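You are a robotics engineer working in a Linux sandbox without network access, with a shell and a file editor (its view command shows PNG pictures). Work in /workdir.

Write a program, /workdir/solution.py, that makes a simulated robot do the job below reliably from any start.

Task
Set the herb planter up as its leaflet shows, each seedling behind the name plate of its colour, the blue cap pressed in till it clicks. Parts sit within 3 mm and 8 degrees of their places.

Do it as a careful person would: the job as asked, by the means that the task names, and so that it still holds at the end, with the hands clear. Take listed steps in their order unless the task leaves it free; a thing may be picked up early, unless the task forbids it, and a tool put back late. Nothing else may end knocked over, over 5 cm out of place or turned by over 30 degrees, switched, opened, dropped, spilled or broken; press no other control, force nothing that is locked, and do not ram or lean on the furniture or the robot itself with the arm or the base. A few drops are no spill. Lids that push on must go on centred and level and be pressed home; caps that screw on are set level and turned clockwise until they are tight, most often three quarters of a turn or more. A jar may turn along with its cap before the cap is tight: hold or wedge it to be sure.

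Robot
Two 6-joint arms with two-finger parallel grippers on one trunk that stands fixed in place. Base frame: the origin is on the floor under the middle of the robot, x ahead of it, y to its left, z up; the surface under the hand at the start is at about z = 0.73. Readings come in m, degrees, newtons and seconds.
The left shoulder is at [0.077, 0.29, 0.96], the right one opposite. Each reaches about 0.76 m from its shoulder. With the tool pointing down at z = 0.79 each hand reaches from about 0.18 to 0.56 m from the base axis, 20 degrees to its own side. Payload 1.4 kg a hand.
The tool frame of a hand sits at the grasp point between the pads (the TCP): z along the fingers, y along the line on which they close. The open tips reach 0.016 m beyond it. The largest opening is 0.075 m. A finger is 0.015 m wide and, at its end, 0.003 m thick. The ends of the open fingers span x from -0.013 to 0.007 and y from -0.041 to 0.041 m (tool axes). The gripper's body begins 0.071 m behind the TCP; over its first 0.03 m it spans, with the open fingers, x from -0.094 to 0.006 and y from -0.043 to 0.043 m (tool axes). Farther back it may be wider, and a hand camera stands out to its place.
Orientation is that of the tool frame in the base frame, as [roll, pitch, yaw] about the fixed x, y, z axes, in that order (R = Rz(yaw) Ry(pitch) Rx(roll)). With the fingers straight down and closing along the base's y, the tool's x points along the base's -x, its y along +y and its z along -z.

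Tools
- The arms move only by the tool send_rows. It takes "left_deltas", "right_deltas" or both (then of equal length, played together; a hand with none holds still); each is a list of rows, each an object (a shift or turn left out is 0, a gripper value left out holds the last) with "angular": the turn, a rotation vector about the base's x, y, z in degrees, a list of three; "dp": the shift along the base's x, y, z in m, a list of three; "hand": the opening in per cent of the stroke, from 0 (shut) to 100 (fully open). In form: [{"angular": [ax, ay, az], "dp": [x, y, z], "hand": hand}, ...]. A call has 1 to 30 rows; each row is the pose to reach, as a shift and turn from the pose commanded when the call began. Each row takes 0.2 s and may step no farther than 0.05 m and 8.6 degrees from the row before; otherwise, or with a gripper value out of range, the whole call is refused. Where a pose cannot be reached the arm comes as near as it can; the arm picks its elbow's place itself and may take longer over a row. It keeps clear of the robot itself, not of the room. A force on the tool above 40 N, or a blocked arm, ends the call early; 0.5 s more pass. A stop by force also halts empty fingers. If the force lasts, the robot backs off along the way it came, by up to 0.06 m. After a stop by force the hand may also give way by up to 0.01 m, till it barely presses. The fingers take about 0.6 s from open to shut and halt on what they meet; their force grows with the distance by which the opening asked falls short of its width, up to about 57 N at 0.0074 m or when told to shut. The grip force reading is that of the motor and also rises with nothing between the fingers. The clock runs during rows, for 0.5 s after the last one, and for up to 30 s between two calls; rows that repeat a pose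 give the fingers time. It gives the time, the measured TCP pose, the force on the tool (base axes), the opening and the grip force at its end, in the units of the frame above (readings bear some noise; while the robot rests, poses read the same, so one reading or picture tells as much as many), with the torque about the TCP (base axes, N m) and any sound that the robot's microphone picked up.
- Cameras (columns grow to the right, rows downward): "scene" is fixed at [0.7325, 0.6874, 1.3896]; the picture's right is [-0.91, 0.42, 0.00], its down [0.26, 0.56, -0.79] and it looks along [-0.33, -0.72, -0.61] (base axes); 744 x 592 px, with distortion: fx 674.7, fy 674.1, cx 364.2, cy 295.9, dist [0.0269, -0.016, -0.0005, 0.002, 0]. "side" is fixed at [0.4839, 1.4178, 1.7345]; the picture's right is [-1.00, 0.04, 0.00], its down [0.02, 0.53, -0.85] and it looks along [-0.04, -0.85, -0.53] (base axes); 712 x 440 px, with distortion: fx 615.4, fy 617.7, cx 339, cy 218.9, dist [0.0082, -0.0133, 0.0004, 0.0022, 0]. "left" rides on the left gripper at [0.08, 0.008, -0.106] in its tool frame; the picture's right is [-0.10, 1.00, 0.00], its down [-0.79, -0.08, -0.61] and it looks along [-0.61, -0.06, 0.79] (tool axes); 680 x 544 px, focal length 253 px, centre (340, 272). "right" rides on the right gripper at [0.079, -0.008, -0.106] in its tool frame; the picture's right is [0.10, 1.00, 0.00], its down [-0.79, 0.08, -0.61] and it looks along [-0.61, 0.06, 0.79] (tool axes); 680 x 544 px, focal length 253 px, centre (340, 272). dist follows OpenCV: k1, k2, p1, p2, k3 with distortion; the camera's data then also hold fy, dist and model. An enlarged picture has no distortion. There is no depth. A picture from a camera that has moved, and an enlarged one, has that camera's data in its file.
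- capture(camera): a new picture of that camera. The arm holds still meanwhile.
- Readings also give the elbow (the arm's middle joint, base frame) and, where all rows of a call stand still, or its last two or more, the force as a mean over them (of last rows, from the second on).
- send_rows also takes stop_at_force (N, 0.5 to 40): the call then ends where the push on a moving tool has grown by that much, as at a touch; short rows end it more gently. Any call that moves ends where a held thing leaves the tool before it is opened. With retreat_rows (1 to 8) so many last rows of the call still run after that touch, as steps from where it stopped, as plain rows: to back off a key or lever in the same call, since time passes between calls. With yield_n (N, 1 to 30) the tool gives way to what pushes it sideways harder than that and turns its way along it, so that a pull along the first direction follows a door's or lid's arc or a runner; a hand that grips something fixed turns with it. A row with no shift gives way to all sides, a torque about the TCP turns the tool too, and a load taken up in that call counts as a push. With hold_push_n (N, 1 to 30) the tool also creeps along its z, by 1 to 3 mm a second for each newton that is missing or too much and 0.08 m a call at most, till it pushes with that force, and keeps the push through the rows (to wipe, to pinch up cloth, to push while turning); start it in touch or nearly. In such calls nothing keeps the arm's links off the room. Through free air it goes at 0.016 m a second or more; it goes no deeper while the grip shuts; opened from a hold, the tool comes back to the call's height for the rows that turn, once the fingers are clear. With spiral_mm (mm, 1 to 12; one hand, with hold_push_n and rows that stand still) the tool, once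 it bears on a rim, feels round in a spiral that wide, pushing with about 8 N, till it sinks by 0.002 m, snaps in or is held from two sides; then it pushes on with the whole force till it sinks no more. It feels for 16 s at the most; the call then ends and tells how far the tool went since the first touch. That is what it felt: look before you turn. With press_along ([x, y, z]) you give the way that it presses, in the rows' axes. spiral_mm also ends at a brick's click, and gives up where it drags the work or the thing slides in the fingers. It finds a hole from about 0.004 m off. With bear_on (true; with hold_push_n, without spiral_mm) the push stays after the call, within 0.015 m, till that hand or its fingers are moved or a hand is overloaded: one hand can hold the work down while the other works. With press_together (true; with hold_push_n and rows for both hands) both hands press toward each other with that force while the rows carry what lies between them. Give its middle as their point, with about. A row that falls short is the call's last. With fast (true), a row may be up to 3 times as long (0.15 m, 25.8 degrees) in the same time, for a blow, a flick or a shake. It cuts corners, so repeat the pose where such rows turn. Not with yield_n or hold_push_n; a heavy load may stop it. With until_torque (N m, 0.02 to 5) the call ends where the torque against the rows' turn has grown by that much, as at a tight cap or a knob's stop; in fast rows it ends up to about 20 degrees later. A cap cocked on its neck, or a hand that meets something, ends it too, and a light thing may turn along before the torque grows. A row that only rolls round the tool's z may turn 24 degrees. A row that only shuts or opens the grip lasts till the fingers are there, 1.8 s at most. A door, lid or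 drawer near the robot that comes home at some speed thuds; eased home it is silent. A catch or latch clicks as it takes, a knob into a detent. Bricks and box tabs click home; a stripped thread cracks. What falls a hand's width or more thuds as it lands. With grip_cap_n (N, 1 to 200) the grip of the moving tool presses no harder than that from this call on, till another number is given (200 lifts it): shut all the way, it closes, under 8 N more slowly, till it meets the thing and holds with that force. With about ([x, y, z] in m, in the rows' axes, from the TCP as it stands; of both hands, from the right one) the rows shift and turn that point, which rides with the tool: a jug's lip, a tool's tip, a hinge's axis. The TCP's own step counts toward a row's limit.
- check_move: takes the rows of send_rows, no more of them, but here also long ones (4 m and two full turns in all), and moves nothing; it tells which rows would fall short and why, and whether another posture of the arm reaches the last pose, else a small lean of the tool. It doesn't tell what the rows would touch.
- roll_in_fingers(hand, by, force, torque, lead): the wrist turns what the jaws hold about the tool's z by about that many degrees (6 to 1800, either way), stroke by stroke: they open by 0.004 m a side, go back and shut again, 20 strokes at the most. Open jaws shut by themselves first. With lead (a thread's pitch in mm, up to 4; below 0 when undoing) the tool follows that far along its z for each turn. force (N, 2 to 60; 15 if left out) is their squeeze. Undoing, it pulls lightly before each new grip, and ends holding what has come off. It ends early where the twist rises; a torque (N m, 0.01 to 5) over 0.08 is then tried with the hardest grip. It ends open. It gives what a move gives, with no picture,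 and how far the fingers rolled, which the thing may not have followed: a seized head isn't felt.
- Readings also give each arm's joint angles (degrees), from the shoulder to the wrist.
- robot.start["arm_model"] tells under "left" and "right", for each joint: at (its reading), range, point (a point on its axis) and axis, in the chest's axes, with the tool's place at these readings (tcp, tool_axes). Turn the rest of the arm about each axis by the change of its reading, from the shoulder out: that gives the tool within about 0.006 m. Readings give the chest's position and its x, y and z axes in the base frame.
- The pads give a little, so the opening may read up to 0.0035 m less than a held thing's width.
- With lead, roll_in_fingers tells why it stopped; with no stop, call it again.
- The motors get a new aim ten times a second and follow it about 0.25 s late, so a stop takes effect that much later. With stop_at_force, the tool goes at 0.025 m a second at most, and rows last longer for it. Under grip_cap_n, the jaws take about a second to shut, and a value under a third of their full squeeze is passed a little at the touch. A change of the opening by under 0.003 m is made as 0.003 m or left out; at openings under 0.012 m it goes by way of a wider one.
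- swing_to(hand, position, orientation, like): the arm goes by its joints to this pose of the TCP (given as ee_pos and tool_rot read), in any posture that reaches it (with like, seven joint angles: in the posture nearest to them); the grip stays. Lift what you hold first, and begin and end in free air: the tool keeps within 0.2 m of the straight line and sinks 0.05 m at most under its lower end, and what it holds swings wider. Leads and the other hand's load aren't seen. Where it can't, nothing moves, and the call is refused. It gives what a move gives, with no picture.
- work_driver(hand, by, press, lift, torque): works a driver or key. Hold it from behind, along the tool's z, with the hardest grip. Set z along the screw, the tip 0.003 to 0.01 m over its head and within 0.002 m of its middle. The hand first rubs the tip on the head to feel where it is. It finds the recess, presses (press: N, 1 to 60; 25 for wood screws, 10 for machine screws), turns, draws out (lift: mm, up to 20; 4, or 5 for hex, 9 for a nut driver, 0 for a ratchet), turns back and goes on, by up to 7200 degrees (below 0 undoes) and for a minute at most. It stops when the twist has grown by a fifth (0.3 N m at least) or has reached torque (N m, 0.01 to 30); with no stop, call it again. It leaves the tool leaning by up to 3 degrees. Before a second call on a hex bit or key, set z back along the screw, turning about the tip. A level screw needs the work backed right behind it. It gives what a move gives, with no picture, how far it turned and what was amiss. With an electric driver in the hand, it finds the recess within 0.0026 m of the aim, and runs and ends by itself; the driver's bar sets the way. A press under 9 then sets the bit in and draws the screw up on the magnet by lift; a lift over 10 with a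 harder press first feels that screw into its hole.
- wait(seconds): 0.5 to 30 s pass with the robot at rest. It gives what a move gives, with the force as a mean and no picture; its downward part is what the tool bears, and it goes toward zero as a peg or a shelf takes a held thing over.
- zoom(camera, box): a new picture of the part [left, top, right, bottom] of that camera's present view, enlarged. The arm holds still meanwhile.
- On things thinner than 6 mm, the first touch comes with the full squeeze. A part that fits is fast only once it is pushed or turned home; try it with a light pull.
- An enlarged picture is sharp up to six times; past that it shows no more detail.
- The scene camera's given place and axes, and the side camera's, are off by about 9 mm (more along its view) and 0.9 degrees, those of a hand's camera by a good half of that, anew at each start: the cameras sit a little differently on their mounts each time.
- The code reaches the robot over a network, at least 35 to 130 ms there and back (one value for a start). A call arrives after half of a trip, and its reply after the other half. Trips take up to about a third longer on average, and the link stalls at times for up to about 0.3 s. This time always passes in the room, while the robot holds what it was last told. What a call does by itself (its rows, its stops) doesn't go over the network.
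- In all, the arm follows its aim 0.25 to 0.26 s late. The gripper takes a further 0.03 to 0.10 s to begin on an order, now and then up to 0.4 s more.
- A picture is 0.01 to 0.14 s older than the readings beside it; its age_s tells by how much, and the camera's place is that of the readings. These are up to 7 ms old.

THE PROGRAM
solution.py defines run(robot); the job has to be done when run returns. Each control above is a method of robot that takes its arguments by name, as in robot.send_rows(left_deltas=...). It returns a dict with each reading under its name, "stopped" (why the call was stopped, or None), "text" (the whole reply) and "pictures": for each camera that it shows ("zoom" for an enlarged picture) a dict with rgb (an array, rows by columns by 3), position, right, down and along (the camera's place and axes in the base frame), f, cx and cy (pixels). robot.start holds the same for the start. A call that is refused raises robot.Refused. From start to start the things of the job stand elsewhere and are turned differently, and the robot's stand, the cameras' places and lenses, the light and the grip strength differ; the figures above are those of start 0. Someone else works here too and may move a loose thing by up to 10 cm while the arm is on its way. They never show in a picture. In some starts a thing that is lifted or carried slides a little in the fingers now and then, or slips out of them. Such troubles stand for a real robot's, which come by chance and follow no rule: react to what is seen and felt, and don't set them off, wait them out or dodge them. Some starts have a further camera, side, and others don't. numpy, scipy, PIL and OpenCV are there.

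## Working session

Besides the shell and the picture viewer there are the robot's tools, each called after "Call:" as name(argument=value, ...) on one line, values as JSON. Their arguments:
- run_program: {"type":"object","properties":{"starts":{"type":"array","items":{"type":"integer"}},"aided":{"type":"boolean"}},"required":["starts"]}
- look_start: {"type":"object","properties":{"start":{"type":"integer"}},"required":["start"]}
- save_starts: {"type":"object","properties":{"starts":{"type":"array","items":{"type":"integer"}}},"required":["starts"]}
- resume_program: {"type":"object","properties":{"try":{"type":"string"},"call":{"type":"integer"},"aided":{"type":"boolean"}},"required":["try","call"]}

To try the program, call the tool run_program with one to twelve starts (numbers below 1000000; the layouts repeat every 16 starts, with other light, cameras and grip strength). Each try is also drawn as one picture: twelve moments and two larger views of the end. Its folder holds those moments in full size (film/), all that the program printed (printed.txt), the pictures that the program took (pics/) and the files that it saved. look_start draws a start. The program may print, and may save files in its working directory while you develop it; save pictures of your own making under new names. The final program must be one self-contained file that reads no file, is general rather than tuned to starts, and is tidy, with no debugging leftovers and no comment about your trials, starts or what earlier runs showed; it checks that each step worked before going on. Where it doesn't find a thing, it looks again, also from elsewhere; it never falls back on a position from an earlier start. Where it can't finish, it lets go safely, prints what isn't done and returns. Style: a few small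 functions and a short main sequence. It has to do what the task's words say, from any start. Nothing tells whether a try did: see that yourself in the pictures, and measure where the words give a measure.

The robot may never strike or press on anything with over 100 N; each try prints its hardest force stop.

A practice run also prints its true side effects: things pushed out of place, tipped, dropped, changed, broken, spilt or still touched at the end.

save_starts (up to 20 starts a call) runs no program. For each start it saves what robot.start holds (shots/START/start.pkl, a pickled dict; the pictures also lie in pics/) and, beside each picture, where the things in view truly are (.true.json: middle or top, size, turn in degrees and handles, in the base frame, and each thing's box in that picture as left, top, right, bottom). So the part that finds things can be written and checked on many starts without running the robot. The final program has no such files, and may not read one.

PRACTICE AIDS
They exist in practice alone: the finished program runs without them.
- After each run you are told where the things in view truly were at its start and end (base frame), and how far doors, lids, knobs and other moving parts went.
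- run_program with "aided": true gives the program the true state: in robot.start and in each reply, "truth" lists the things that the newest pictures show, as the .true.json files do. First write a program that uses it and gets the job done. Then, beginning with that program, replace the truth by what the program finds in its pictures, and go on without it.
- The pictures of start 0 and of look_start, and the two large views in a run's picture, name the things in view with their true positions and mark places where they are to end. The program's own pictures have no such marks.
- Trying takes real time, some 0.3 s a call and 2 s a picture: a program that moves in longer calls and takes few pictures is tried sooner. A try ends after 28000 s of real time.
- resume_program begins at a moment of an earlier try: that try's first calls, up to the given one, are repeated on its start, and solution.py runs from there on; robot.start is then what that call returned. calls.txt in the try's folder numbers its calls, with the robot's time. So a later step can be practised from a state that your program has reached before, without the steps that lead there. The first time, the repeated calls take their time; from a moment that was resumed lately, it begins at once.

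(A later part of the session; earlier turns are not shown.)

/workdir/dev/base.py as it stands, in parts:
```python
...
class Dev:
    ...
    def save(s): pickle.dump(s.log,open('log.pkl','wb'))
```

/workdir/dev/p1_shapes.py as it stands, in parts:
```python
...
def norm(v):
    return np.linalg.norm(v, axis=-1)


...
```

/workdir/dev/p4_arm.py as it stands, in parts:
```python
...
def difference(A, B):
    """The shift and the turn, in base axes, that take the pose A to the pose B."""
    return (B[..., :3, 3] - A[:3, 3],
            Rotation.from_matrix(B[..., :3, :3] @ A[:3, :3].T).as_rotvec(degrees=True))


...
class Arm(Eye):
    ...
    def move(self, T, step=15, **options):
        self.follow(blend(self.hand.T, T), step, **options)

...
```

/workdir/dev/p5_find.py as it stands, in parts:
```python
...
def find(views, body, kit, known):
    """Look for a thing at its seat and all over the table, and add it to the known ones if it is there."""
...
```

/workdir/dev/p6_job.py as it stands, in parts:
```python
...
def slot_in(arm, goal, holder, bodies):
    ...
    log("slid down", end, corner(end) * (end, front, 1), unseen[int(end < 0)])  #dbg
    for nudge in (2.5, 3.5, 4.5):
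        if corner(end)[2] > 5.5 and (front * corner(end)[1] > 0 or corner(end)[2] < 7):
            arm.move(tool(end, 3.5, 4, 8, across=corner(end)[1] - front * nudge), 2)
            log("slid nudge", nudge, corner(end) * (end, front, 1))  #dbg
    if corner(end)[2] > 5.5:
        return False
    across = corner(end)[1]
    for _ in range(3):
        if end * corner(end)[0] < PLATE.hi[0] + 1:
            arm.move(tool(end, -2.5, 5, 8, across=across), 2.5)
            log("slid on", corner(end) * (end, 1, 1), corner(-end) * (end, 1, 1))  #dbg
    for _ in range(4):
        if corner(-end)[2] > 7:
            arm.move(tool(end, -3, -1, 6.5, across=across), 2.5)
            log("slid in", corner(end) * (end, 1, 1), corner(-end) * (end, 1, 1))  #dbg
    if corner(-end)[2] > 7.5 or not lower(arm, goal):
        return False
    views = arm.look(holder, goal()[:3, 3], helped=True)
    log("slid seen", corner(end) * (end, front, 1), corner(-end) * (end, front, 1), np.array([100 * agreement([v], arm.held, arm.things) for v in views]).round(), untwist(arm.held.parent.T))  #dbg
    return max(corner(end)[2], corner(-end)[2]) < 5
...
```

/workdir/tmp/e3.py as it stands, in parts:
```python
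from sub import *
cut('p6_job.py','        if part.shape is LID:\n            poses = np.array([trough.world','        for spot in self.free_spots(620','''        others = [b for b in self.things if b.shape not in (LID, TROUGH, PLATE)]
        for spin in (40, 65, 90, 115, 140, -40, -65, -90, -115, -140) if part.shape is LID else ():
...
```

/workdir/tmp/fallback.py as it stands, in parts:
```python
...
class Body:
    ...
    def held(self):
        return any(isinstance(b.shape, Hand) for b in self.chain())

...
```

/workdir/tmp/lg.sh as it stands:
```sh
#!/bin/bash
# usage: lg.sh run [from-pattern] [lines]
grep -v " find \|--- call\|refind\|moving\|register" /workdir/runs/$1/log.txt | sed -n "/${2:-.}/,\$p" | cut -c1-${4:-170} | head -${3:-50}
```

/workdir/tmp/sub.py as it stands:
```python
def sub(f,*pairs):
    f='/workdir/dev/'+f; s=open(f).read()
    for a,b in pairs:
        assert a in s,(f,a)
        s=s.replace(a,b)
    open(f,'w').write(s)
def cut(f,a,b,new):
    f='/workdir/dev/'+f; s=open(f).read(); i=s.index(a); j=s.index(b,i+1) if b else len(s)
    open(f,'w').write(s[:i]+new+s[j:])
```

Call:
run_program(starts=[213,229])

```text
start 213: the program ran to its end; ended at 935 s after 869 calls; force stops 0; side effects: none; picture: runs/053_start213/film.png
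truly, at the start (base frame, m): planter lid middle [0.488, 0.14, 0.738], turned -136.0 degrees; growing cup middle [0.32, -0.002, 0.752], turned -160.0 degrees; basil seedling middle [0.702, -0.198, 0.772], turned -37.0 degrees; basil name plate middle [0.509, -0.192, 0.754], turned -41.0 degrees; growing cup middle [0.48, 0.243, 0.752], turned -37.0 degrees; chives seedling middle [0.786, -0.102, 0.772], turned -20.0 degrees; chives name plate middle [0.396, -0.093, 0.754], turned -41.0 degrees; growing cup middle [0.359, 0.132, 0.752], turned 147.0 degrees; thyme seedling middle [0.656, -0.238, 0.772], turned -130.0 degrees; thyme name plate middle [0.453, -0.143, 0.754], turned -41.0 degrees; dipstick middle [0.546, -0.275, 0.77], turned -62.0 degrees; filler cap middle [0.622, -0.324, 0.74], turned -32.0 degrees; plum jar middle [0.223, 0.159, 0.753], turned -63.0 degrees; lemon jar middle [0.283, 0.219, 0.753], turned -45.0 degrees; label rack middle [0.453, -0.143, 0.738], turned -41.0 degrees; cherry jar middle [0.163, 0.219, 0.753], turned -72.0 degrees
truly, at the end (base frame, m): planter lid middle [0.567, -0.057, 0.793], turned -45.0 degrees; growing cup middle [0.593, -0.082, 0.787], turned 165.0 degrees; basil seedling middle [0.502, 0.009, 0.811], turned -13.0 degrees; basil name plate middle [0.463, -0.03, 0.756], turned -46.0 degrees; growing cup middle [0.502, 0.008, 0.787], turned -91.0 degrees; chives seedling middle [0.546, -0.036, 0.811], turned 47.0 degrees; chives name plate middle [0.508, -0.076, 0.756], turned -45.0 degrees; growing cup middle [0.548, -0.036, 0.787], turned 123.0 degrees; thyme seedling middle [0.594, -0.082, 0.811], turned -122.0 degrees; thyme name plate middle [0.553, -0.12, 0.756], turned -45.0 degrees; dipstick middle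 [0.65, -0.139, 0.783], turned -61.0 degrees; filler cap middle [0.628, -0.117, 0.804], turned -32.0 degrees; address label middle [0.403, 0.389, 0.805], turned -45.0 degrees; fig jar middle [0.343, 0.279, 0.753], turned -27.0 degrees; lime jar middle [0.283, 0.339, 0.753], turned -36.0 degrees; label feeder middle [0.421, 0.407, 0.767], turned -45.0 degrees
Looking again, as the cup 1 is not where it was.
The planter is set up.

start 229: the program ran to its end; ended at 961 s after 910 calls; force stops 0; side effects: none; picture: runs/053_start229/film.png
truly, at the start (base frame, m): planter lid middle [0.488, 0.14, 0.738], turned -136.0 degrees; growing cup middle [0.32, -0.002, 0.752], turned -160.0 degrees; basil seedling middle [0.702, -0.198, 0.772], turned -37.0 degrees; basil name plate middle [0.509, -0.192, 0.754], turned -41.0 degrees; growing cup middle [0.48, 0.243, 0.752], turned -37.0 degrees; chives seedling middle [0.786, -0.102, 0.772], turned -20.0 degrees; chives name plate middle [0.396, -0.093, 0.754], turned -41.0 degrees; growing cup middle [0.359, 0.132, 0.752], turned 147.0 degrees; thyme seedling middle [0.656, -0.238, 0.772], turned -130.0 degrees; thyme name plate middle [0.453, -0.143, 0.754], turned -41.0 degrees; dipstick middle [0.546, -0.275, 0.77], turned -62.0 degrees; filler cap middle [0.622, -0.324, 0.74], turned -32.0 degrees; plum jar middle [0.223, 0.159, 0.753], turned -63.0 degrees; lemon jar middle [0.283, 0.219, 0.753], turned -45.0 degrees; label rack middle [0.453, -0.143, 0.738], turned -41.0 degrees; cherry jar middle [0.163, 0.219, 0.753], turned -72.0 degrees
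truly, at the end (base frame, m): planter lid middle [0.567, -0.056, 0.793], turned -46.0 degrees; growing cup middle [0.502, 0.01, 0.787], turned -159.0 degrees; basil seedling middle [0.503, 0.01, 0.811], turned -13.0 degrees; basil name plate middle [0.464, -0.027, 0.756], turned -46.0 degrees; growing cup middle [0.548, -0.036, 0.787], turned -93.0 degrees; chives seedling middle [0.548, -0.035, 0.811], turned -42.0 degrees; chives name plate middle [0.508, -0.074, 0.756], turned -45.0 degrees; growing cup middle [0.593, -0.081, 0.787], turned 99.0 degrees; thyme seedling middle [0.595, -0.082, 0.811], turned -105.0 degrees; thyme name plate middle [0.554, -0.119, 0.756], turned -45.0 degrees; dipstick middle [0.65, -0.139, 0.783], turned -59.0 degrees; filler cap middle [0.627, -0.117, 0.804], turned -33.0 degrees; address label middle [0.403, 0.389, 0.805], turned -45.0 degrees; fig jar middle [0.343, 0.279, 0.753], turned -27.0 degrees; lime jar middle [0.283, 0.339, 0.753], turned -36.0 degrees; label feeder middle [0.421, 0.407, 0.767], turned -45.0 degrees
Looking again, as the cup 2 is not where it was.
The planter is set up.
```

```bash
cd /workdir; n=0; m=0; for r in runs/*; do if [ -d $r/pics ]; then if ls $r/pics/000_scene.png >/dev/null 2>&1; then if [ -f $r/pics/000_side.png ]; then n=$((n+1)); else m=$((m+1)); echo -n "$r "; fi; fi; fi; done; echo; echo with $n without $m; for s in shots/*; do [ -f $s/pics/000_side.png ] || ls $s/pics | grep -q side || echo -n "$s "; done; df -h /workdir | tail -1; touch dev/noside.txt
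```

```text
with 132 without 0
/dev/vda        252G   20G   62G  25% /
```

Call:
run_program(starts=[240,243,248,253,250,252])

```text
start 240: the program ran to its end; ended at 642 s after 592 calls; force stops 0; side effects: none; picture: runs/054_start240/film.png
truly, at the start (base frame, m): planter lid middle [0.541, -0.115, 0.738], turned 41.0 degrees; growing cup middle [0.648, 0.197, 0.752], turned 88.0 degrees; basil seedling middle [0.34, -0.168, 0.772], turned 163.0 degrees; basil name plate middle [0.321, 0.049, 0.754], turned -138.0 degrees; growing cup middle [0.548, 0.158, 0.752], turned -19.0 degrees; chives seedling middle [0.415, -0.271, 0.772], turned -166.0 degrees; chives name plate middle [0.432, 0.15, 0.754], turned -138.0 degrees; growing cup middle [0.712, 0.023, 0.752], turned 175.0 degrees; thyme seedling middle [0.284, -0.136, 0.772], turned -150.0 degrees; thyme name plate middle [0.376, 0.1, 0.754], turned -138.0 degrees; dipstick middle [0.282, -0.018, 0.77], turned -126.0 degrees; filler cap middle [0.217, -0.115, 0.74], turned 85.0 degrees; dipstick block middle [0.282, -0.018, 0.744], turned -126.0 degrees; label rack middle [0.376, 0.1, 0.738], turned -138.0 degrees; planter trough middle [0.464, -0.026, 0.761], turned -135.0 degrees; wooden tray middle [0.17, -0.339, 0.747], turned -135.0 degrees
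truly, at the end (base frame, m): planter lid middle [0.474, -0.036, 0.793], turned -135.0 degrees; growing cup middle [0.495, -0.016, 0.787], turned 88.0 degrees; basil seedling middle [0.541, 0.028, 0.811], turned -161.0 degrees; basil name plate middle [0.501, 0.068, 0.756], turned -136.0 degrees; growing cup middle [0.539, 0.028, 0.787], turned -32.0 degrees; chives seedling middle [0.497, -0.015, 0.811], turned -130.0 degrees; chives name plate middle [0.455, 0.022, 0.756], turned -134.0 degrees; growing cup middle [0.449, -0.061, 0.787], turned 129.0 degrees; thyme seedling middle [0.449, -0.061, 0.811], turned -173.0 degrees; thyme name plate middle [0.411, -0.023, 0.756], turned -135.0 degrees; dipstick middle [0.393, -0.117, 0.783], turned -137.0 degrees; filler cap middle [0.413, -0.096, 0.804], turned 98.0 degrees; wooden tray middle [0.17, -0.339, 0.747], turned -135.0 degrees; label rack middle [0.377, 0.099, 0.738], turned -137.0 degrees; dipstick block middle [0.284, -0.015, 0.744], turned -126.0 degrees; planter trough middle [0.464, -0.026, 0.761], turned -135.0 degrees
The planter is set up.

start 243: the program ran to its end; ended at 784 s after 714 calls; force stops 0; side effects: none; picture: runs/054_start243/film.png
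truly, at the start (base frame, m): planter lid middle [0.583, 0.15, 0.738], turned -46.0 degrees; growing cup middle [0.295, 0.153, 0.752], turned -88.0 degrees; basil seedling middle [0.712, -0.113, 0.772], turned -75.0 degrees; basil name plate middle [0.467, -0.103, 0.754], turned -45.0 degrees; growing cup middle [0.413, 0.315, 0.752], turned -113.0 degrees; chives seedling middle [0.753, -0.066, 0.772], turned -87.0 degrees; chives name plate middle [0.361, 0.003, 0.754], turned -45.0 degrees; growing cup middle [0.739, 0.132, 0.752], turned 137.0 degrees; thyme seedling middle [0.609, -0.131, 0.772], turned -30.0 degrees; thyme name plate middle [0.414, -0.05, 0.754], turned -45.0 degrees; dipstick middle [0.521, -0.165, 0.77], turned -30.0 degrees; filler cap middle [0.52, -0.082, 0.74], turned -34.0 degrees; label rack middle [0.414, -0.05, 0.738], turned -45.0 degrees; plum jar middle [0.187, 0.265, 0.753], turned -63.0 degrees; planter trough middle [0.52, 0.04, 0.761], turned -45.0 degrees; lemon jar middle [0.247, 0.325, 0.753], turned -45.0 degrees
truly, at the end (base frame, m): planter lid middle [0.531, 0.05, 0.793], turned -45.0 degrees; growing cup middle [0.511, 0.07, 0.787], turned -87.0 degrees; basil seedling middle [0.467, 0.116, 0.811], turned -28.0 degrees; basil name plate middle [0.428, 0.076, 0.756], turned -45.0 degrees; growing cup middle [0.556, 0.024, 0.787], turned -161.0 degrees; chives seedling middle [0.511, 0.07, 0.811], turned -12.0 degrees; chives name plate middle [0.472, 0.031, 0.756], turned -45.0 degrees; growing cup middle [0.466, 0.116, 0.787], turned 100.0 degrees; thyme seedling middle [0.557, 0.025, 0.811], turned -4.0 degrees; thyme name plate middle [0.518, -0.014, 0.756], turned -45.0 degrees; dipstick middle [0.613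, -0.033, 0.783], turned -20.0 degrees; filler cap middle [0.591, -0.011, 0.804], turned -27.0 degrees; address label middle [0.368, 0.495, 0.805], turned -45.0 degrees; fig jar middle [0.308, 0.385, 0.753], turned -27.0 degrees; lemon jar middle [0.247, 0.325, 0.753], turned -45.0 degrees; lime jar middle [0.247, 0.445, 0.753], turned -36.0 degrees
The planter is set up.

start 248: the program ran to its end; ended at 725 s after 633 calls; force stops 0; side effects: none; picture: runs/054_start248/film.png
truly, at the start (base frame, m): planter lid middle [0.622, 0.107, 0.738], turned -82.0 degrees; growing cup middle [0.515, 0.141, 0.752], turned 13.0 degrees; basil seedling middle [0.449, -0.3, 0.772], turned -111.0 degrees; basil name plate middle [0.334, -0.078, 0.754], turned -79.0 degrees; growing cup middle [0.42, 0.126, 0.752], turned 52.0 degrees; chives seedling middle [0.572, -0.258, 0.772], turned 139.0 degrees; chives name plate middle [0.305, 0.069, 0.754], turned -79.0 degrees; growing cup middle [0.621, -0.174, 0.752], turned -74.0 degrees; thyme seedling middle [0.395, -0.29, 0.772], turned -90.0 degrees; thyme name plate middle [0.32, -0.004, 0.754], turned -79.0 degrees; dipstick middle [0.294, -0.194, 0.77], turned -87.0 degrees; filler cap middle [0.304, -0.29, 0.74], turned -75.0 degrees; dipstick block middle [0.294, -0.194, 0.744], turned -87.0 degrees; plum jar middle [0.37, 0.305, 0.753], turned -108.0 degrees; label rack middle [0.32, -0.004, 0.738], turned -79.0 degrees; planter trough middle [0.446, -0.09, 0.761], turned -90.0 degrees
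truly, at the end (base frame, m): planter lid middle [0.461, -0.091, 0.793], turned -90.0 degrees; growing cup middle [0.461, -0.128, 0.787], turned -10.0 degrees; basil seedling middle [0.461, 0.0, 0.811], turned -74.0 degrees; basil name plate middle [0.406, 0.002, 0.756], turned -90.0 degrees; growing cup middle [0.46, -0.063, 0.787], turned 28.0 degrees; chives seedling middle [0.46, -0.063, 0.811], turned 163.0 degrees; chives name plate middle [0.407, -0.063, 0.756], turned -90.0 degrees; growing cup middle [0.461, 0.001, 0.787], turned -24.0 degrees; thyme seedling middle [0.463, -0.128, 0.811], turned -78.0 degrees; thyme name plate middle [0.407, -0.127, 0.756], turned -90.0 degrees; dipstick middle [0.461, -0.207, 0.783], turned -27.0 degrees; filler cap middle [0.461, -0.177, 0.804], turned -116.0 degrees; plum jar middle [0.37, 0.305, 0.753], turned -108.0 degrees; cherry jar middle [0.37, 0.39, 0.753], turned -117.0 degrees; lemon jar middle [0.455, 0.305, 0.753], turned -90.0 degrees; apricot jar middle [0.455, 0.39, 0.753], turned -99.0 degrees
The planter is set up.

start 253: the program ran to its end; ended at 727 s after 678 calls; force stops 0; side effects: none; picture: runs/054_start253/film.png
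truly, at the start (base frame, m): planter lid middle [0.585, -0.151, 0.738], turned 36.0 degrees; growing cup middle [0.599, 0.225, 0.752], turned -54.0 degrees; basil seedling middle [0.317, -0.216, 0.772], turned -137.0 degrees; basil name plate middle [0.366, 0.035, 0.754], turned -137.0 degrees; growing cup middle [0.695, 0.112, 0.752], turned -116.0 degrees; chives seedling middle [0.368, -0.192, 0.772], turned -148.0 degrees; chives name plate middle [0.475, 0.138, 0.754], turned -137.0 degrees; growing cup middle [0.747, 0.019, 0.752], turned 21.0 degrees; thyme seedling middle [0.319, -0.135, 0.772], turned -150.0 degrees; thyme name plate middle [0.421, 0.087, 0.754], turned -137.0 degrees; dipstick middle [0.272, -0.048, 0.77], turned -130.0 degrees; filler cap middle [0.246, -0.138, 0.74], turned -155.0 degrees; label rack middle [0.421, 0.087, 0.738], turned -137.0 degrees; dipstick block middle [0.272, -0.048, 0.744], turned -130.0 degrees; planter trough middle [0.464, -0.025, 0.761], turned -135.0 degrees; wooden tray middle [0.17, -0.339, 0.747], turned -135.0 degrees
truly, at the end (base frame, m): planter lid middle [0.473, -0.036, 0.793], turned -135.0 degrees; growing cup middle [0.448, -0.062, 0.787], turned -51.0 degrees; basil seedling middle [0.538, 0.03, 0.811], turned -102.0 degrees; basil name plate middle [0.5, 0.067, 0.756], turned -134.0 degrees; growing cup middle [0.493, -0.017, 0.787], turned -111.0 degrees; chives seedling middle [0.493, -0.017, 0.811], turned -137.0 degrees; chives name plate middle [0.455, 0.022, 0.756], turned -135.0 degrees; growing cup middle [0.539, 0.029, 0.787], turned 8.0 degrees; thyme seedling middle [0.449, -0.061, 0.811], turned -151.0 degrees; thyme name plate middle [0.41, -0.023, 0.756], turned -135.0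 degrees; dipstick middle [0.391, -0.118, 0.783], turned -142.0 degrees; filler cap middle [0.412, -0.097, 0.804], turned 146.0 degrees; wooden tray middle [0.17, -0.339, 0.747], turned -135.0 degrees; label rack middle [0.421, 0.087, 0.738], turned -137.0 degrees; dipstick block middle [0.275, -0.044, 0.744], turned -130.0 degrees; planter trough middle [0.464, -0.026, 0.761], turned -135.0 degrees
The planter is set up.

start 250: the program ran to its end; ended at 695 s after 643 calls; force stops 0; side effects: none; picture: runs/054_start250/film.png
truly, at the start (base frame, m): planter lid middle [0.672, 0.112, 0.738], turned 135.0 degrees; growing cup middle [0.265, 0.153, 0.752], turned -84.0 degrees; basil seedling middle [0.702, -0.122, 0.772], turned 90.0 degrees; basil name plate middle [0.441, -0.088, 0.754], turned -62.0 degrees; growing cup middle [0.376, 0.159, 0.752], turned -45.0 degrees; chives seedling middle [0.718, -0.027, 0.772], turned -141.0 degrees; chives name plate middle [0.371, 0.044, 0.754], turned -62.0 degrees; growing cup middle [0.396, 0.291, 0.752], turned 10.0 degrees; thyme seedling middle [0.624, -0.107, 0.772], turned 152.0 degrees; thyme name plate middle [0.406, -0.022, 0.754], turned -62.0 degrees; dipstick middle [0.538, -0.114, 0.77], turned -75.0 degrees; filler cap middle [0.593, -0.222, 0.74], turned -19.0 degrees; label rack middle [0.406, -0.022, 0.738], turned -62.0 degrees; lemon jar middle [0.247, 0.325, 0.753], turned -45.0 degrees; planter trough middle [0.52, 0.04, 0.761], turned -45.0 degrees; fig jar middle [0.308, 0.385, 0.753], turned -27.0 degrees
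truly, at the end (base frame, m): planter lid middle [0.53, 0.05, 0.793], turned -45.0 degrees; growing cup middle [0.555, 0.024, 0.787], turned -34.0 degrees; basil seedling middle [0.466, 0.114, 0.811], turned 113.0 degrees; basil name plate middle [0.427, 0.076, 0.756], turned -45.0 degrees; growing cup middle [0.51, 0.07, 0.787], turned -69.0 degrees; chives seedling middle [0.511, 0.07, 0.811], turned -143.0 degrees; chives name plate middle [0.472, 0.031, 0.756], turned -45.0 degrees; growing cup middle [0.465, 0.114, 0.787], turned -37.0 degrees; thyme seedling middle [0.555, 0.025, 0.811], turned 164.0 degrees; thyme name plate middle [0.518, -0.015, 0.756], turned -45.0 degrees; dipstick middle [0.613, -0.032, 0.783], turned -75.0 degrees; filler cap middle [0.591, -0.01, 0.804], turned 5.0 degrees; address label middle [0.368, 0.495, 0.805], turned -45.0 degrees; fig jar middle [0.308, 0.385, 0.753], turned -27.0 degrees; lemon jar middle [0.247, 0.325, 0.753], turned -45.0 degrees; lime jar middle [0.247, 0.445, 0.753], turned -36.0 degrees
The planter is set up.

start 252: the program ran to its end; ended at 652 s after 599 calls; force stops 0; side effects: none; picture: runs/054_start252/film.png
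truly, at the start (base frame, m): planter lid middle [0.467, 0.259, 0.738], turned 118.0 degrees; growing cup middle [0.199, 0.132, 0.752], turned -124.0 degrees; basil seedling middle [0.614, 0.033, 0.772], turned -35.0 degrees; basil name plate middle [0.338, -0.07, 0.754], turned -52.0 degrees; growing cup middle [0.314, 0.182, 0.752], turned 150.0 degrees; chives seedling middle [0.62, -0.09, 0.772], turned -170.0 degrees; chives name plate middle [0.246, 0.048, 0.754], turned -52.0 degrees; growing cup middle [0.267, 0.296, 0.752], turned -50.0 degrees; thyme seedling middle [0.56, -0.12, 0.772], turned -174.0 degrees; thyme name plate middle [0.292, -0.011, 0.754], turned -52.0 degrees; dipstick middle [0.458, -0.105, 0.77], turned -69.0 degrees; filler cap middle [0.485, -0.167, 0.74], turned -36.0 degrees; label rack middle [0.292, -0.011, 0.738], turned -52.0 degrees; dipstick block middle [0.458, -0.105, 0.744], turned -69.0 degrees; planter trough middle [0.45, 0.04, 0.761], turned -45.0 degrees; lemon jar middle [0.177, 0.325, 0.753], turned -45.0 degrees
truly, at the end (base frame, m): planter lid middle [0.46, 0.049, 0.793], turned -45.0 degrees; growing cup middle [0.485, 0.023, 0.787], turned -18.0 degrees; basil seedling middle [0.394, 0.114, 0.811], turned -22.0 degrees; basil name plate middle [0.357, 0.076, 0.756], turned -45.0 degrees; growing cup middle [0.44, 0.068, 0.787], turned 126.0 degrees; chives seedling middle [0.44, 0.069, 0.811], turned -157.0 degrees; chives name plate middle [0.401, 0.031, 0.756], turned -45.0 degrees; growing cup middle [0.393, 0.114, 0.787], turned -92.0 degrees; thyme seedling middle [0.486, 0.024, 0.811], turned -162.0 degrees; thyme name plate middle [0.446, -0.014, 0.756], turned -45.0 degrees; dipstick middle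 [0.542, -0.033, 0.783], turned -57.0 degrees; filler cap middle [0.521, -0.012, 0.804], turned -23.0 degrees; address label middle [0.297, 0.495, 0.805], turned -45.0 degrees; fig jar middle [0.237, 0.385, 0.753], turned -27.0 degrees; lemon jar middle [0.177, 0.325, 0.753], turned -45.0 degrees; label feeder middle [0.315, 0.513, 0.767], turned -45.0 degrees
Looking again, as the thyme seedling does not show clearly where it was put.
The planter is set up.
```

```bash
cd /workdir; rm dev/noside.txt; ls runs/054_start240 | grep -v "^o0\|^cp"; tmp/lg.sh 054_start240 "\] cup . " 75 190 | grep -v " pick \| held "
```

```text
calls.txt
film
film.png
log.txt
pics
printed.txt
solution.py
[41 479s] cup 1 left final width 51.40 depth 9 [-16.4 473.9 -10.8 155.3  -3.3  -6.5] [-29.7 516.   24.3 155.4  -4.1  -7.5]
[44 511s] hover [-5.1 -0.3 15.3  0.8  1.2 -0.1] 1.07 [83. 86. 99. 81.] [ 0.   1.2 -0.4 -0.2  0.4 -0.2]
[45 520s] hover [ 2.   2.2  2.5 -0.2 -0.4  0. ] 1.05 [72. 75. 94. 91.] [ 0.3  1.3 -0.6 -0.4 -0.1 -0.1]
[46 527s] hover [-1.  -0.1 -0.8  0.3 -0.2  0. ] 1.04 [77. 77. 90. 92.] [ 0.3  1.4 -0.7 -0.3 -0.2 -0.2]
[46 530s] lower 8.00 [ 0.5  0.4 -0.8  0.  -0.2  0.2]
[47 536s] placed [86. 72. 92. 84.] [ 0.5 -0.5 -0.   0.2 -0.2 -0. ]
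[47 537s] cup 2 left final width 51.40 depth 9 [-10.1 526.8 -15.5 142.6   0.   -1.5] [-39.9 473.1  19.6 145.9 -17.1 -26.2]
[50 562s] hover [-3.2  1.1 16.2  1.4 -0.1  0.6] 1.06 [83. 86. 83. 86.] [-1.5  0.1 -0.4 -0.4 -0.5 -0.9]
[51 572s] hover [ 1.2  1.6  3.8 -0.2  0.1  0.3] 1.05 [83. 86. 86. 82.] [-1.5  0.3 -0.4 -0.3 -0.3 -1. ]
[52 582s] hover [ 0.4 -0.3 -1.6 -0.1 -0.1  0.2] 1.06 [79. 84. 85. 97.] [-1.5  0.3 -0.3 -0.4 -0.3 -1. ]
[52 585s] lower 9.00 [-0.5 -0.7  0.8 -0.  -0.   0.2]
[53 594s] placed [87. 79. 89. 82.] [ 0.  -0.8 -0.   0.2 -0.1 -0. ]
[53 594s] cup 3 left final width 51.40 depth 9 [-21.  580.6 -57.1 119.5  11.9   4.4] [-32.9 438.2 -22.1 131.7  41.2  28.9]
[53 599s] help True
[56 630s] hover [-2.5 -1.5 17.7  0.3  0.3 -0.7] 1.03 [102.  95.  84.  86.] [ 0.1  0.3 -0.4  0.1 -0.5 -0.1]
[57 640s] hover [-0.4 -1.   1.3 -0.1 -0.6 -0.6] 1.03 [93. 86. 82. 88.] [ 0.3  0.1 -0.8  0.1 -0.7  0. ]
[57 643s] lower 4.00 [-0.  -0.   0.3  0.   0.3  0.1]
[58 651s] placed [ 95. 105.  93.  86.] [-0.3  0.3  0.1 -0.1  0.2  0. ]
[58 652s] thyme seedling right final width 32 depth 9 [ 37.  285.5  -1.9 168.9  -1.5  -9.9] [ 31.5 464.3  36.9 168.7   1.8   8.4]
[62 690s] hover [-2.9  4.2 17.2  0.3  0.4  0.1] 0.96 [107. 100.  80.  92.] [ 0.3  0.8  0.1  0.5 -0.3 -0.1]
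[63 701s] hover [-1.9 -2.5 -0.1 -0.4  0.1 -0.5] 1.01 [104. 106. 106. 100.] [-0.1  0.6  1.9  0.1 -0.8 -0. ]
[64 712s] hover [-0.8 -0.6 -2.2 -0.1  0.3  0.1] 1.04 [100. 106. 101. 105.] [-0.4  0.6  2.4  0.  -0.7 -0. ]
[64 714s] lower 4.00 [1.2 0.3 2.4 0.1 0.1 0.1]
[65 723s] placed [103.  95.  83.  69.] [-0.1 -0.4  3.  -0.8  1.   0. ]
[65 723s] basil seedling left final width 32 depth 9 [-59.1 512.   -6.6 155.   -1.   -1.7] [-29.9 516.6  32.3 155.1  -4.   -7.7]
[69 760s] hover [-0.2 -4.  27.5 -0.1  0.5  0.5] 1.01 [100. 106. 102.  95.] [-3.9 -0.6 -0.7 -0.6 -0.2 -0.3]
[70 768s] hover [ 0.2  1.7 -4.1  0.4  0.1 -0.2] 1.03 [102. 102.  89. 100.] [-4.  -0.7 -0.6 -0.6 -0.  -0.3]
[71 775s] hover [-1.3  1.1 -0.5  0.2  0.   0. ] 1.03 [ 99. 101.  88. 100.] [-4.1 -0.7 -0.4 -0.6  0.  -0.3]
[71 778s] lower 8.00 [ 1.4 -0.6  1.8 -0.2 -0.4  0.2]
[72 785s] placed [74. 85. 88. 94.] [-0.8 -1.8  1.8 -0.   1.5  0. ]
[72 786s] chives seedling right final width 32 depth 9 [  4.7 342.4  -0.  160.6   1.8   5.3] [ 33.3 503.7  39.  160.4  -0.6  -1.7]
[75 813s] hover [-3.9 -3.1 16.8  0.3  1.  -0.5] 0.92 [107. 107. 105. 105.] [ 0.6 -0.2  0.3 -0.  -1.2  0.1]
[76 822s] hover [-0.4  0.4 -4.1 -0.1  0.4  0.3] 0.92 [104. 107. 104. 103.] [ 0.3 -0.2  0.8 -0.  -1.1  0.1]
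[77 829s] hover [-1.8  0.6 -0.4 -0.1  0.5 -0.2] 0.91 [106. 107. 104. 103.] [ 0.3 -0.2  0.8 -0.  -1.1  0.1]
[77 833s] lower 6.00 [ 2.5  0.5 -1.2  0.4 -0.3  0.1]
[78 840s] placed [92. 96. 83. 67.] [ 2.6 -0.7  2.1  0.6 -0.7 -0. ]
[79 848s] end basil plate [ 0.5  0.3 -0.4  0.2 -0.4 -0.2] chives plate [-0.4  0.  -0.6  0.1 -0.4  1.3] thyme plate [ 0.8 -0.3 -0.3 -0.4 -0.1  0.3] lid [-0.3  0.  -0.2 -0.2  0.1 -0.3] cap [-0
```

```bash
cd /workdir; cat > tmp/t_placed.py <<'EOF'
import re,glob,sys,numpy as np
np.set_printoptions(suppress=True,precision=1,linewidth=200)
def vec(s): return np.array(s.split(),float)
R={}
for f in sorted(glob.glob('/workdir/runs/0*/log.txt')):
    run=f.split('/')[-2]
    if not int(sys.argv[1])<=int(run[:3])<=int(sys.argv[2]): continue
    part=None
    for l in open(f):
        m=re.match(r'\[\d+ \d+s\] (.*?) (left|right) (final|rest) width',l)
        if m: part=m[1] if m[3]=='final' else None; n=0
        v=re.findall(r'\[([-\d. nan]+)\]',l[l.find(']')+1:])
        if '] hover' in l: h=vec(v[0]); n+=1
        if '] lower' in l: lo=vec(v[0])
        if '] placed' in l and part:
            k=[k for k in ('plate','seedling','cup','lid','cap','dipstick') if k in part][0]
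            p=vec(v[1]); R.setdefault(k,[]).append((np.hypot(*h[:2]),np.hypot(*lo[:2]),np.hypot(*p[:2]),p[2],np.hypot(*p[3:5]),n,run))
for k in ('cup','seedling','lid'):
    A=np.array([r[:6] for r in R[k]]); print(k,len(A))
    for q in (50,80,90,97,100): print(q,np.percentile(np.abs(A),q,axis=0))
    print(np.corrcoef(A[:,:3].T)[2])
print([ (round(r[2],1),r[6]) for r in R['seedling'] if r[2]>2])
EOF
python3 tmp/t_placed.py 42 54
```

```text
cup 83
50 [1.  0.7 0.8 0.1 0.1 3. ]
80 [1.6 1.1 0.9 0.1 0.3 3. ]
90 [1.7 1.7 1.1 0.1 0.3 4. ]
97 [2.1 2.1 1.3 0.2 0.9 4.5]
100 [2.6 2.5 1.6 0.3 1.6 5. ]
[0.1 0.3 1. ]
seedling 81
50 [1.  0.8 1.4 2.  1.4 2. ]
80 [1.5 1.3 2.2 2.4 2.1 3. ]
90 [1.7 1.5 2.4 2.6 2.3 3. ]
97 [1.8 2.  3.  3.  2.7 4. ]
100 [2.1 2.5 3.6 3.2 2.9 4. ]
[0.1 0.3 1. ]
lid 39
50 [0.7 0.6 0.6 0.  0.1 3. ]
80 [1.2 1.  0.7 0.2 0.2 5. ]
90 [1.9 1.2 0.8 0.3 0.2 5. ]
97 [3.1 1.5 1.2 3.1 1.2 5. ]
100 [3.4 2.  3.1 3.5 1.6 8. ]
[0.6 0.  1. ]
[(np.float64(2.5), '043_start176'), (np.float64(2.3), '043_start177'), (np.float64(2.8), '043_start185'), (np.float64(2.8), '043_start185'), (np.float64(2.5), '044_start180'), (np.float64(2.3), '044_start180'), (np.float64(2.3), '044_start188'), (np.float64(2.2), '045_start207'), (np.float64(2.4), '052_start199'), (np.float64(3.1), '052_start200'), (np.float64(3.3), '052_start223'), (np.float64(2.2), '053_start213'), (np.float64(2.3), '053_start229'), (np.float64(2.7), '054_start240'), (np.float64(2.1), '054_start243'), (np.float64(2.2), '054_start248'), (np.float64(3.6), '054_start248'), (np.float64(2.4), '054_start250'), (np.float64(2.1), '054_start250')]
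```

```bash
cd /workdir; for r in 053_start213 053_start229 054_start243 054_start248 054_start253 054_start250 054_start252; do echo $r; tmp/lg.sh $r "seedling .* final" 75 100 | grep "seedling .* final\|lower" | sed 's/width.*//' | cut -d' ' -f3- | paste - -; done; grep -n "call .* seedling" runs/054_start240/log.txt runs/053_start229/log.txt runs/054_start248/log.txt
```

```text
053_start213
thyme seedling right final 	lower 0.00 [ 1.5 -0.1  0.2  0.  -0.2  0.3]
basil seedling right final 	lower 3.00 [-0.4  0.3 -0.8 -0.2  0.1  0.1]
chives seedling left final 	lower 6.00 [ 0.3  2.  -1.2  0.2 -0.1  0.2]
053_start229
thyme seedling right final 	lower 4.00 [ 1.9 -0.6 -0.2 -0.1 -0.2  0.2]
basil seedling right final 	lower 7.00 [-0.5  1.1 -0.1 -0.2  0.2  0.3]
chives seedling left final 	lower 6.00 [-0.3  0.4  1.2 -0.3  0.2 -0.1]
054_start243
thyme seedling right final 	lower 2.00 [ 0.7  0.5  0.7  0.4 -0.3  0.1]
basil seedling right final 	lower 5.00 [ 0.1  0.2 -0.9  0.1 -0.1  0.1]
chives seedling left final 	lower 12.00 [ 0.8 -0.1  0.9 -0.1  0.3 -0.2]
054_start248
thyme seedling right final 	lower 6.00 [ 1.6 -0.8  0.5 -0.1  0.2  0.2]
basil seedling right final 	lower 5.00 [-0.9 -0.6 -0.2  0.1  0.   0.4]
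chives seedling right final 	lower 5.00 [-1.7 -0.4 -1.8  0.2  0.1  0.2]
054_start253
basil seedling left final 	lower 7.00 [-1.   0.9 -1.3  0.1  0.2  0.2]
thyme seedling right final 	lower 7.00 [ 1.8  0.6  1.1 -0.1 -0.3  0.1]
chives seedling right final 	lower 7.00 [-0.4 -0.3 -0.9  0.  -0.  -0. ]
054_start250
thyme seedling right final 	lower 4.00 [-0.1 -0.1  0.2  0.2  0.1  0.2]
basil seedling right final 	lower 8.00 [ 0.  -0.5  0.3 -0.2 -0.1 -0.1]
chives seedling right final 	lower 4.00 [ 0.3 -0.4  1.1  0.2  0.   0.2]
054_start252
thyme seedling right final 	lower 6.00 [ 0.   1.  -0.8  0.2 -0.   0.2]
chives seedling right final 	lower 3.00 [-0.5  0.4  1.5 -0.1 -0.   0.1]
basil seedling left final 	lower 5.00 [-0.5  0.6  0.2  0.2 -0.   0.5]
runs/054_start240/log.txt:182:[58 651s] --- call 437 thyme seedling
runs/054_start240/log.txt:200:[65 723s] --- call 488 basil seedling
runs/054_start240/log.txt:218:[72 785s] --- call 539 chives seedling
runs/053_start229/log.txt:279:[95 1000s] --- call 757 thyme seedling
runs/053_start229/log.txt:295:[101 1052s] --- call 808 basil seedling
runs/053_start229/log.txt:309:[107 1101s] --- call 854 chives seedling
runs/054_start248/log.txt:193:[65 754s] --- call 491 thyme seedling
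runs/054_start248/log.txt:205:[70 794s] --- call 525 basil seedling
runs/054_start248/log.txt:221:[77 846s] --- call 574 chives seedling
```

```bash
cd /workdir/tmp; cat > e4.py <<'EOF'
from sub import *
sub('p6_job.py',
('''    for _ in range(3):
        shift, spin = difference(T, arm.hand.T)
        if abs(shift[2]) > 2.5 or norm(spin) > 4:
            arm.move(T, 8)
''','''    loose = arm.held.shape in DROP  # no seat centres these
    for _ in range(7 if loose else 3):
        shift, spin = difference(T, arm.hand.T)
        if abs(shift[2]) > 2.5 or norm(spin) > 4 or loose and norm(shift[:2]) > .8:
            arm.move(T, 8)
            log("lowering", np.r_[difference(T, arm.hand.T)])  #dbg
'''))
EOF
python3 e4.py; echo /workdir/runs/054_start240/cp437.pkl > ../dev/resume.txt
```

```text
(no output)
```

Call:
resume_program(try="054_start240", call=437)

```text
start 240: the program ran to its end; ended at 631 s after 144 calls; force stops 0; side effects: none; picture: runs/055_start240/film.png
truly, at the start (base frame, m): planter lid middle [0.541, -0.115, 0.738], turned 41.0 degrees; growing cup middle [0.648, 0.197, 0.752], turned 88.0 degrees; basil seedling middle [0.34, -0.168, 0.772], turned 163.0 degrees; basil name plate middle [0.321, 0.049, 0.754], turned -138.0 degrees; growing cup middle [0.548, 0.158, 0.752], turned -19.0 degrees; chives seedling middle [0.415, -0.271, 0.772], turned -166.0 degrees; chives name plate middle [0.432, 0.15, 0.754], turned -138.0 degrees; growing cup middle [0.712, 0.023, 0.752], turned 175.0 degrees; thyme seedling middle [0.284, -0.136, 0.772], turned -150.0 degrees; thyme name plate middle [0.376, 0.1, 0.754], turned -138.0 degrees; dipstick middle [0.282, -0.018, 0.77], turned -126.0 degrees; filler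 cap middle [0.217, -0.115, 0.74], turned 85.0 degrees; dipstick block middle [0.282, -0.018, 0.744], turned -126.0 degrees; label rack middle [0.376, 0.1, 0.738], turned -138.0 degrees; planter trough middle [0.464, -0.026, 0.761], turned -135.0 degrees; wooden tray middle [0.17, -0.339, 0.747], turned -135.0 degrees
truly, at the end (base frame, m): planter lid middle [0.474, -0.036, 0.793], turned -135.0 degrees; growing cup middle [0.494, -0.017, 0.787], turned 87.0 degrees; basil seedling middle [0.539, 0.029, 0.811], turned -173.0 degrees; basil name plate middle [0.501, 0.068, 0.756], turned -136.0 degrees; growing cup middle [0.538, 0.029, 0.787], turned -32.0 degrees; chives seedling middle [0.495, -0.016, 0.811], turned -131.0 degrees; chives name plate middle [0.455, 0.022, 0.756], turned -134.0 degrees; growing cup middle [0.449, -0.061, 0.787], turned 129.0 degrees; thyme seedling middle [0.449, -0.062, 0.811], turned -174.0 degrees; thyme name plate middle [0.411, -0.023, 0.756], turned -135.0 degrees; dipstick middle [0.393, -0.117, 0.783], turned -137.0 degrees; filler cap middle [0.413, -0.096, 0.804], turned 98.0 degrees; wooden tray middle [0.17, -0.339, 0.747], turned -135.0 degrees; label rack middle [0.377, 0.099, 0.738], turned -137.0 degrees; dipstick block middle [0.284, -0.015, 0.744], turned -126.0 degrees; planter trough middle [0.464, -0.026, 0.761], turned -135.0 degrees
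The planter is set up.
```

```bash
cd /workdir; rm dev/resume.txt; tmp/lg.sh 055_start240 "seedling" 75 130 | grep -v " pick \| held "
```

```text
[0 305s] thyme seedling right final width 32 depth 9 [ 37.  285.5  -1.9 168.9  -1.5  -9.9] [ 31.5 464.3  36.9 168.7   1.8   8.4]
[4 335s] hover [-1.3  1.6 15.4  0.2  0.8  0.4] 0.98 [104. 107. 105. 103.] [-0.6  1.   0.4  0.2 -0.  -0.5]
[5 342s] hover [-3.5 -3.1 -2.6 -1.   0.3 -0.4] 1.04 [101. 105. 101. 103.] [-1.2  1.   1.3  0.   0.2 -0.5]
[6 349s] hover [ 0.6  1.3  1.9  0.1  0.1 -0.2] 1.03 [105. 104.  97. 102.] [-1.3  1.   1.4 -0.   0.2 -0.5]
[6 351s] lowering [ 0.8  0.5  2.6  0.2 -0.   0.3]
[6 352s] lowering [ 0.1  0.8 -0.2  0.1  0.   0.3]
[6 352s] lower 6.00 [ 0.1  0.8 -0.2  0.1  0.   0.3]
[7 357s] placed [92. 94. 91. 76.] [ 0.8  1.1  2.   1.6 -0.2 -0. ]
[7 358s] basil seedling left final width 32 depth 9 [-59.3 513.2  -7.  154.9  -1.1  -1.9] [-29.1 516.9  31.9 155.1   1.4   3.8]
[10 385s] hover [-3.  -2.  24.   0.2  0.8 -0.5] 1.05 [104. 106.  96.  84.] [-0.3  0.3  0.3 -0.   0.3 -0. ]
[11 392s] hover [ 0.1  1.5 -3.6  0.5  0.2  0. ] 1.05 [106. 107.  90.  99.] [-0.6  0.2  0.9  0.1  0.6 -0. ]
[11 394s] lowering [-0.1 -0.6  5.2 -0.1 -0.4  0.1]
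[11 395s] lowering [-0.3 -0.1 -0.7  0.1  0.   0.1]
[11 395s] lower 5.00 [-0.3 -0.1 -0.7  0.1  0.   0.1]
[12 401s] placed [63. 89. 97. 94.] [-1.  -0.4  1.8 -0.6  1.1  0. ]
[12 401s] chives seedling right final width 32 depth 9 [  4.8 340.6  -0.3 160.5   1.8   5.6] [ 33.3 502.5  38.6 160.3  -0.6  -1.6]
[16 431s] hover [-4.8 -4.3 11.   0.5  1.4 -0.1] 0.94 [102. 106. 105. 108.] [ 0.2  1.3  0.6 -0.3 -1.  -0.4]
[17 440s] hover [-0.5 -0.4 -1.3 -0.4  0.3  0.1] 0.91 [106. 107. 102. 100.] [-0.1  1.3  1.  -0.3 -0.8 -0.4]
[17 443s] lowering [ 0.5  0.6  6.7  0.3 -0.2  0. ]
[17 444s] lowering [-0.6 -0.3 -1.1  0.2 -0.1  0. ]
[17 444s] lower 7.00 [-0.6 -0.3 -1.1  0.2 -0.1  0. ]
[18 449s] placed [83. 98. 92. 77.] [-0.2 -0.7  1.4  0.3  0.7  0. ]
[19 457s] end basil plate [ 0.7  0.4 -0.3  0.2 -0.2 -0.1] chives plate [-0.3  0.  -0.5  0.  -0.1  1.2] thyme plate [ 1.1 -0.1 -0.3
```

```bash
cd /workdir; cat > tmp/t_end.py <<'EOF'
import re,glob,sys,numpy as np
np.set_printoptions(suppress=True,precision=1,linewidth=200)
R={}; H=dict(plate=36,seedling=52,cup=44,lid=16,cap=20,dipstick=68)
for f in sorted(glob.glob('/workdir/runs/0*/log.txt')):
    run=f.split('/')[-2]
    if not int(sys.argv[1])<=int(run[:3])<=int(sys.argv[2]): continue
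    if 'is set up' not in open(f.replace('log','printed')).read(): continue
    for l in open(f):
        if '] end ' in l:
            for n,v in re.findall(r' ([a-z][a-z 0-9]+) \[([^\]]+)\]',l):
                k=[k for k in H if k in n][0]; p=np.array(v.split(),float)
                R.setdefault(k,[]).append((np.hypot(*p[:2]),np.hypot(p[0]+H[k]*np.radians(p[4]),p[1]-H[k]*np.radians(p[3])),p[2],np.linalg.norm(p[3:])))
for k,r in R.items():
    A=np.array(r); print(k,len(A),*[np.percentile(np.abs(A),q,axis=0) for q in (50,90,100)],'mean z',A[:,2].mean().round(1))
EOF
python3 tmp/t_end.py 42 55
```

```text
plate 84 [0.6 0.6 0.5 0.7] [1.1 1.  0.7 1.3] [1.3 1.3 0.9 1.9] mean z -0.5
lid 28 [0.4 0.4 0.2 0.3] [1.  0.9 0.4 0.4] [1.1 1.2 0.7 0.5] mean z -0.2
cap 28 [0.3 0.2 0.2 0.4] [0.4 0.3 0.3 0.5] [0.4 0.4 0.4 0.6] mean z 0.2
dipstick 28 [1.2 0.8 0.3 0.7] [1.9 1.1 0.4 0.9] [2.  1.3 0.5 1.1] mean z 0.3
cup 84 [0.7 0.7 0.1 0.2] [1.4 1.3 0.3 0.4] [1.8 1.8 0.5 0.5] mean z 0.1
seedling 84 [1.2 1.  1.2 1.2] [2.2 1.7 3.2 2.8] [3.8 2.8 3.9 3.2] mean z 1.6
```

```bash
cd /workdir; python3 -c "
from PIL import Image
a=Image.open('runs/055_start240/o007.jpg'); b=Image.open('runs/055_start240/o012.jpg'); print(a.size)
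o=Image.new('RGB',(1400,1088)); o.paste(a.crop((700,0,1400,544)),(0,0)); o.paste(a.crop((0,544,700,1088)),(700,0)); o.paste(b.crop((700,0,1400,544)),(0,544)); o.paste(b.crop((0,544,700,1088)),(700,544)); o.save('tmp/v.png')"
```

```text
(1400, 1088)
```

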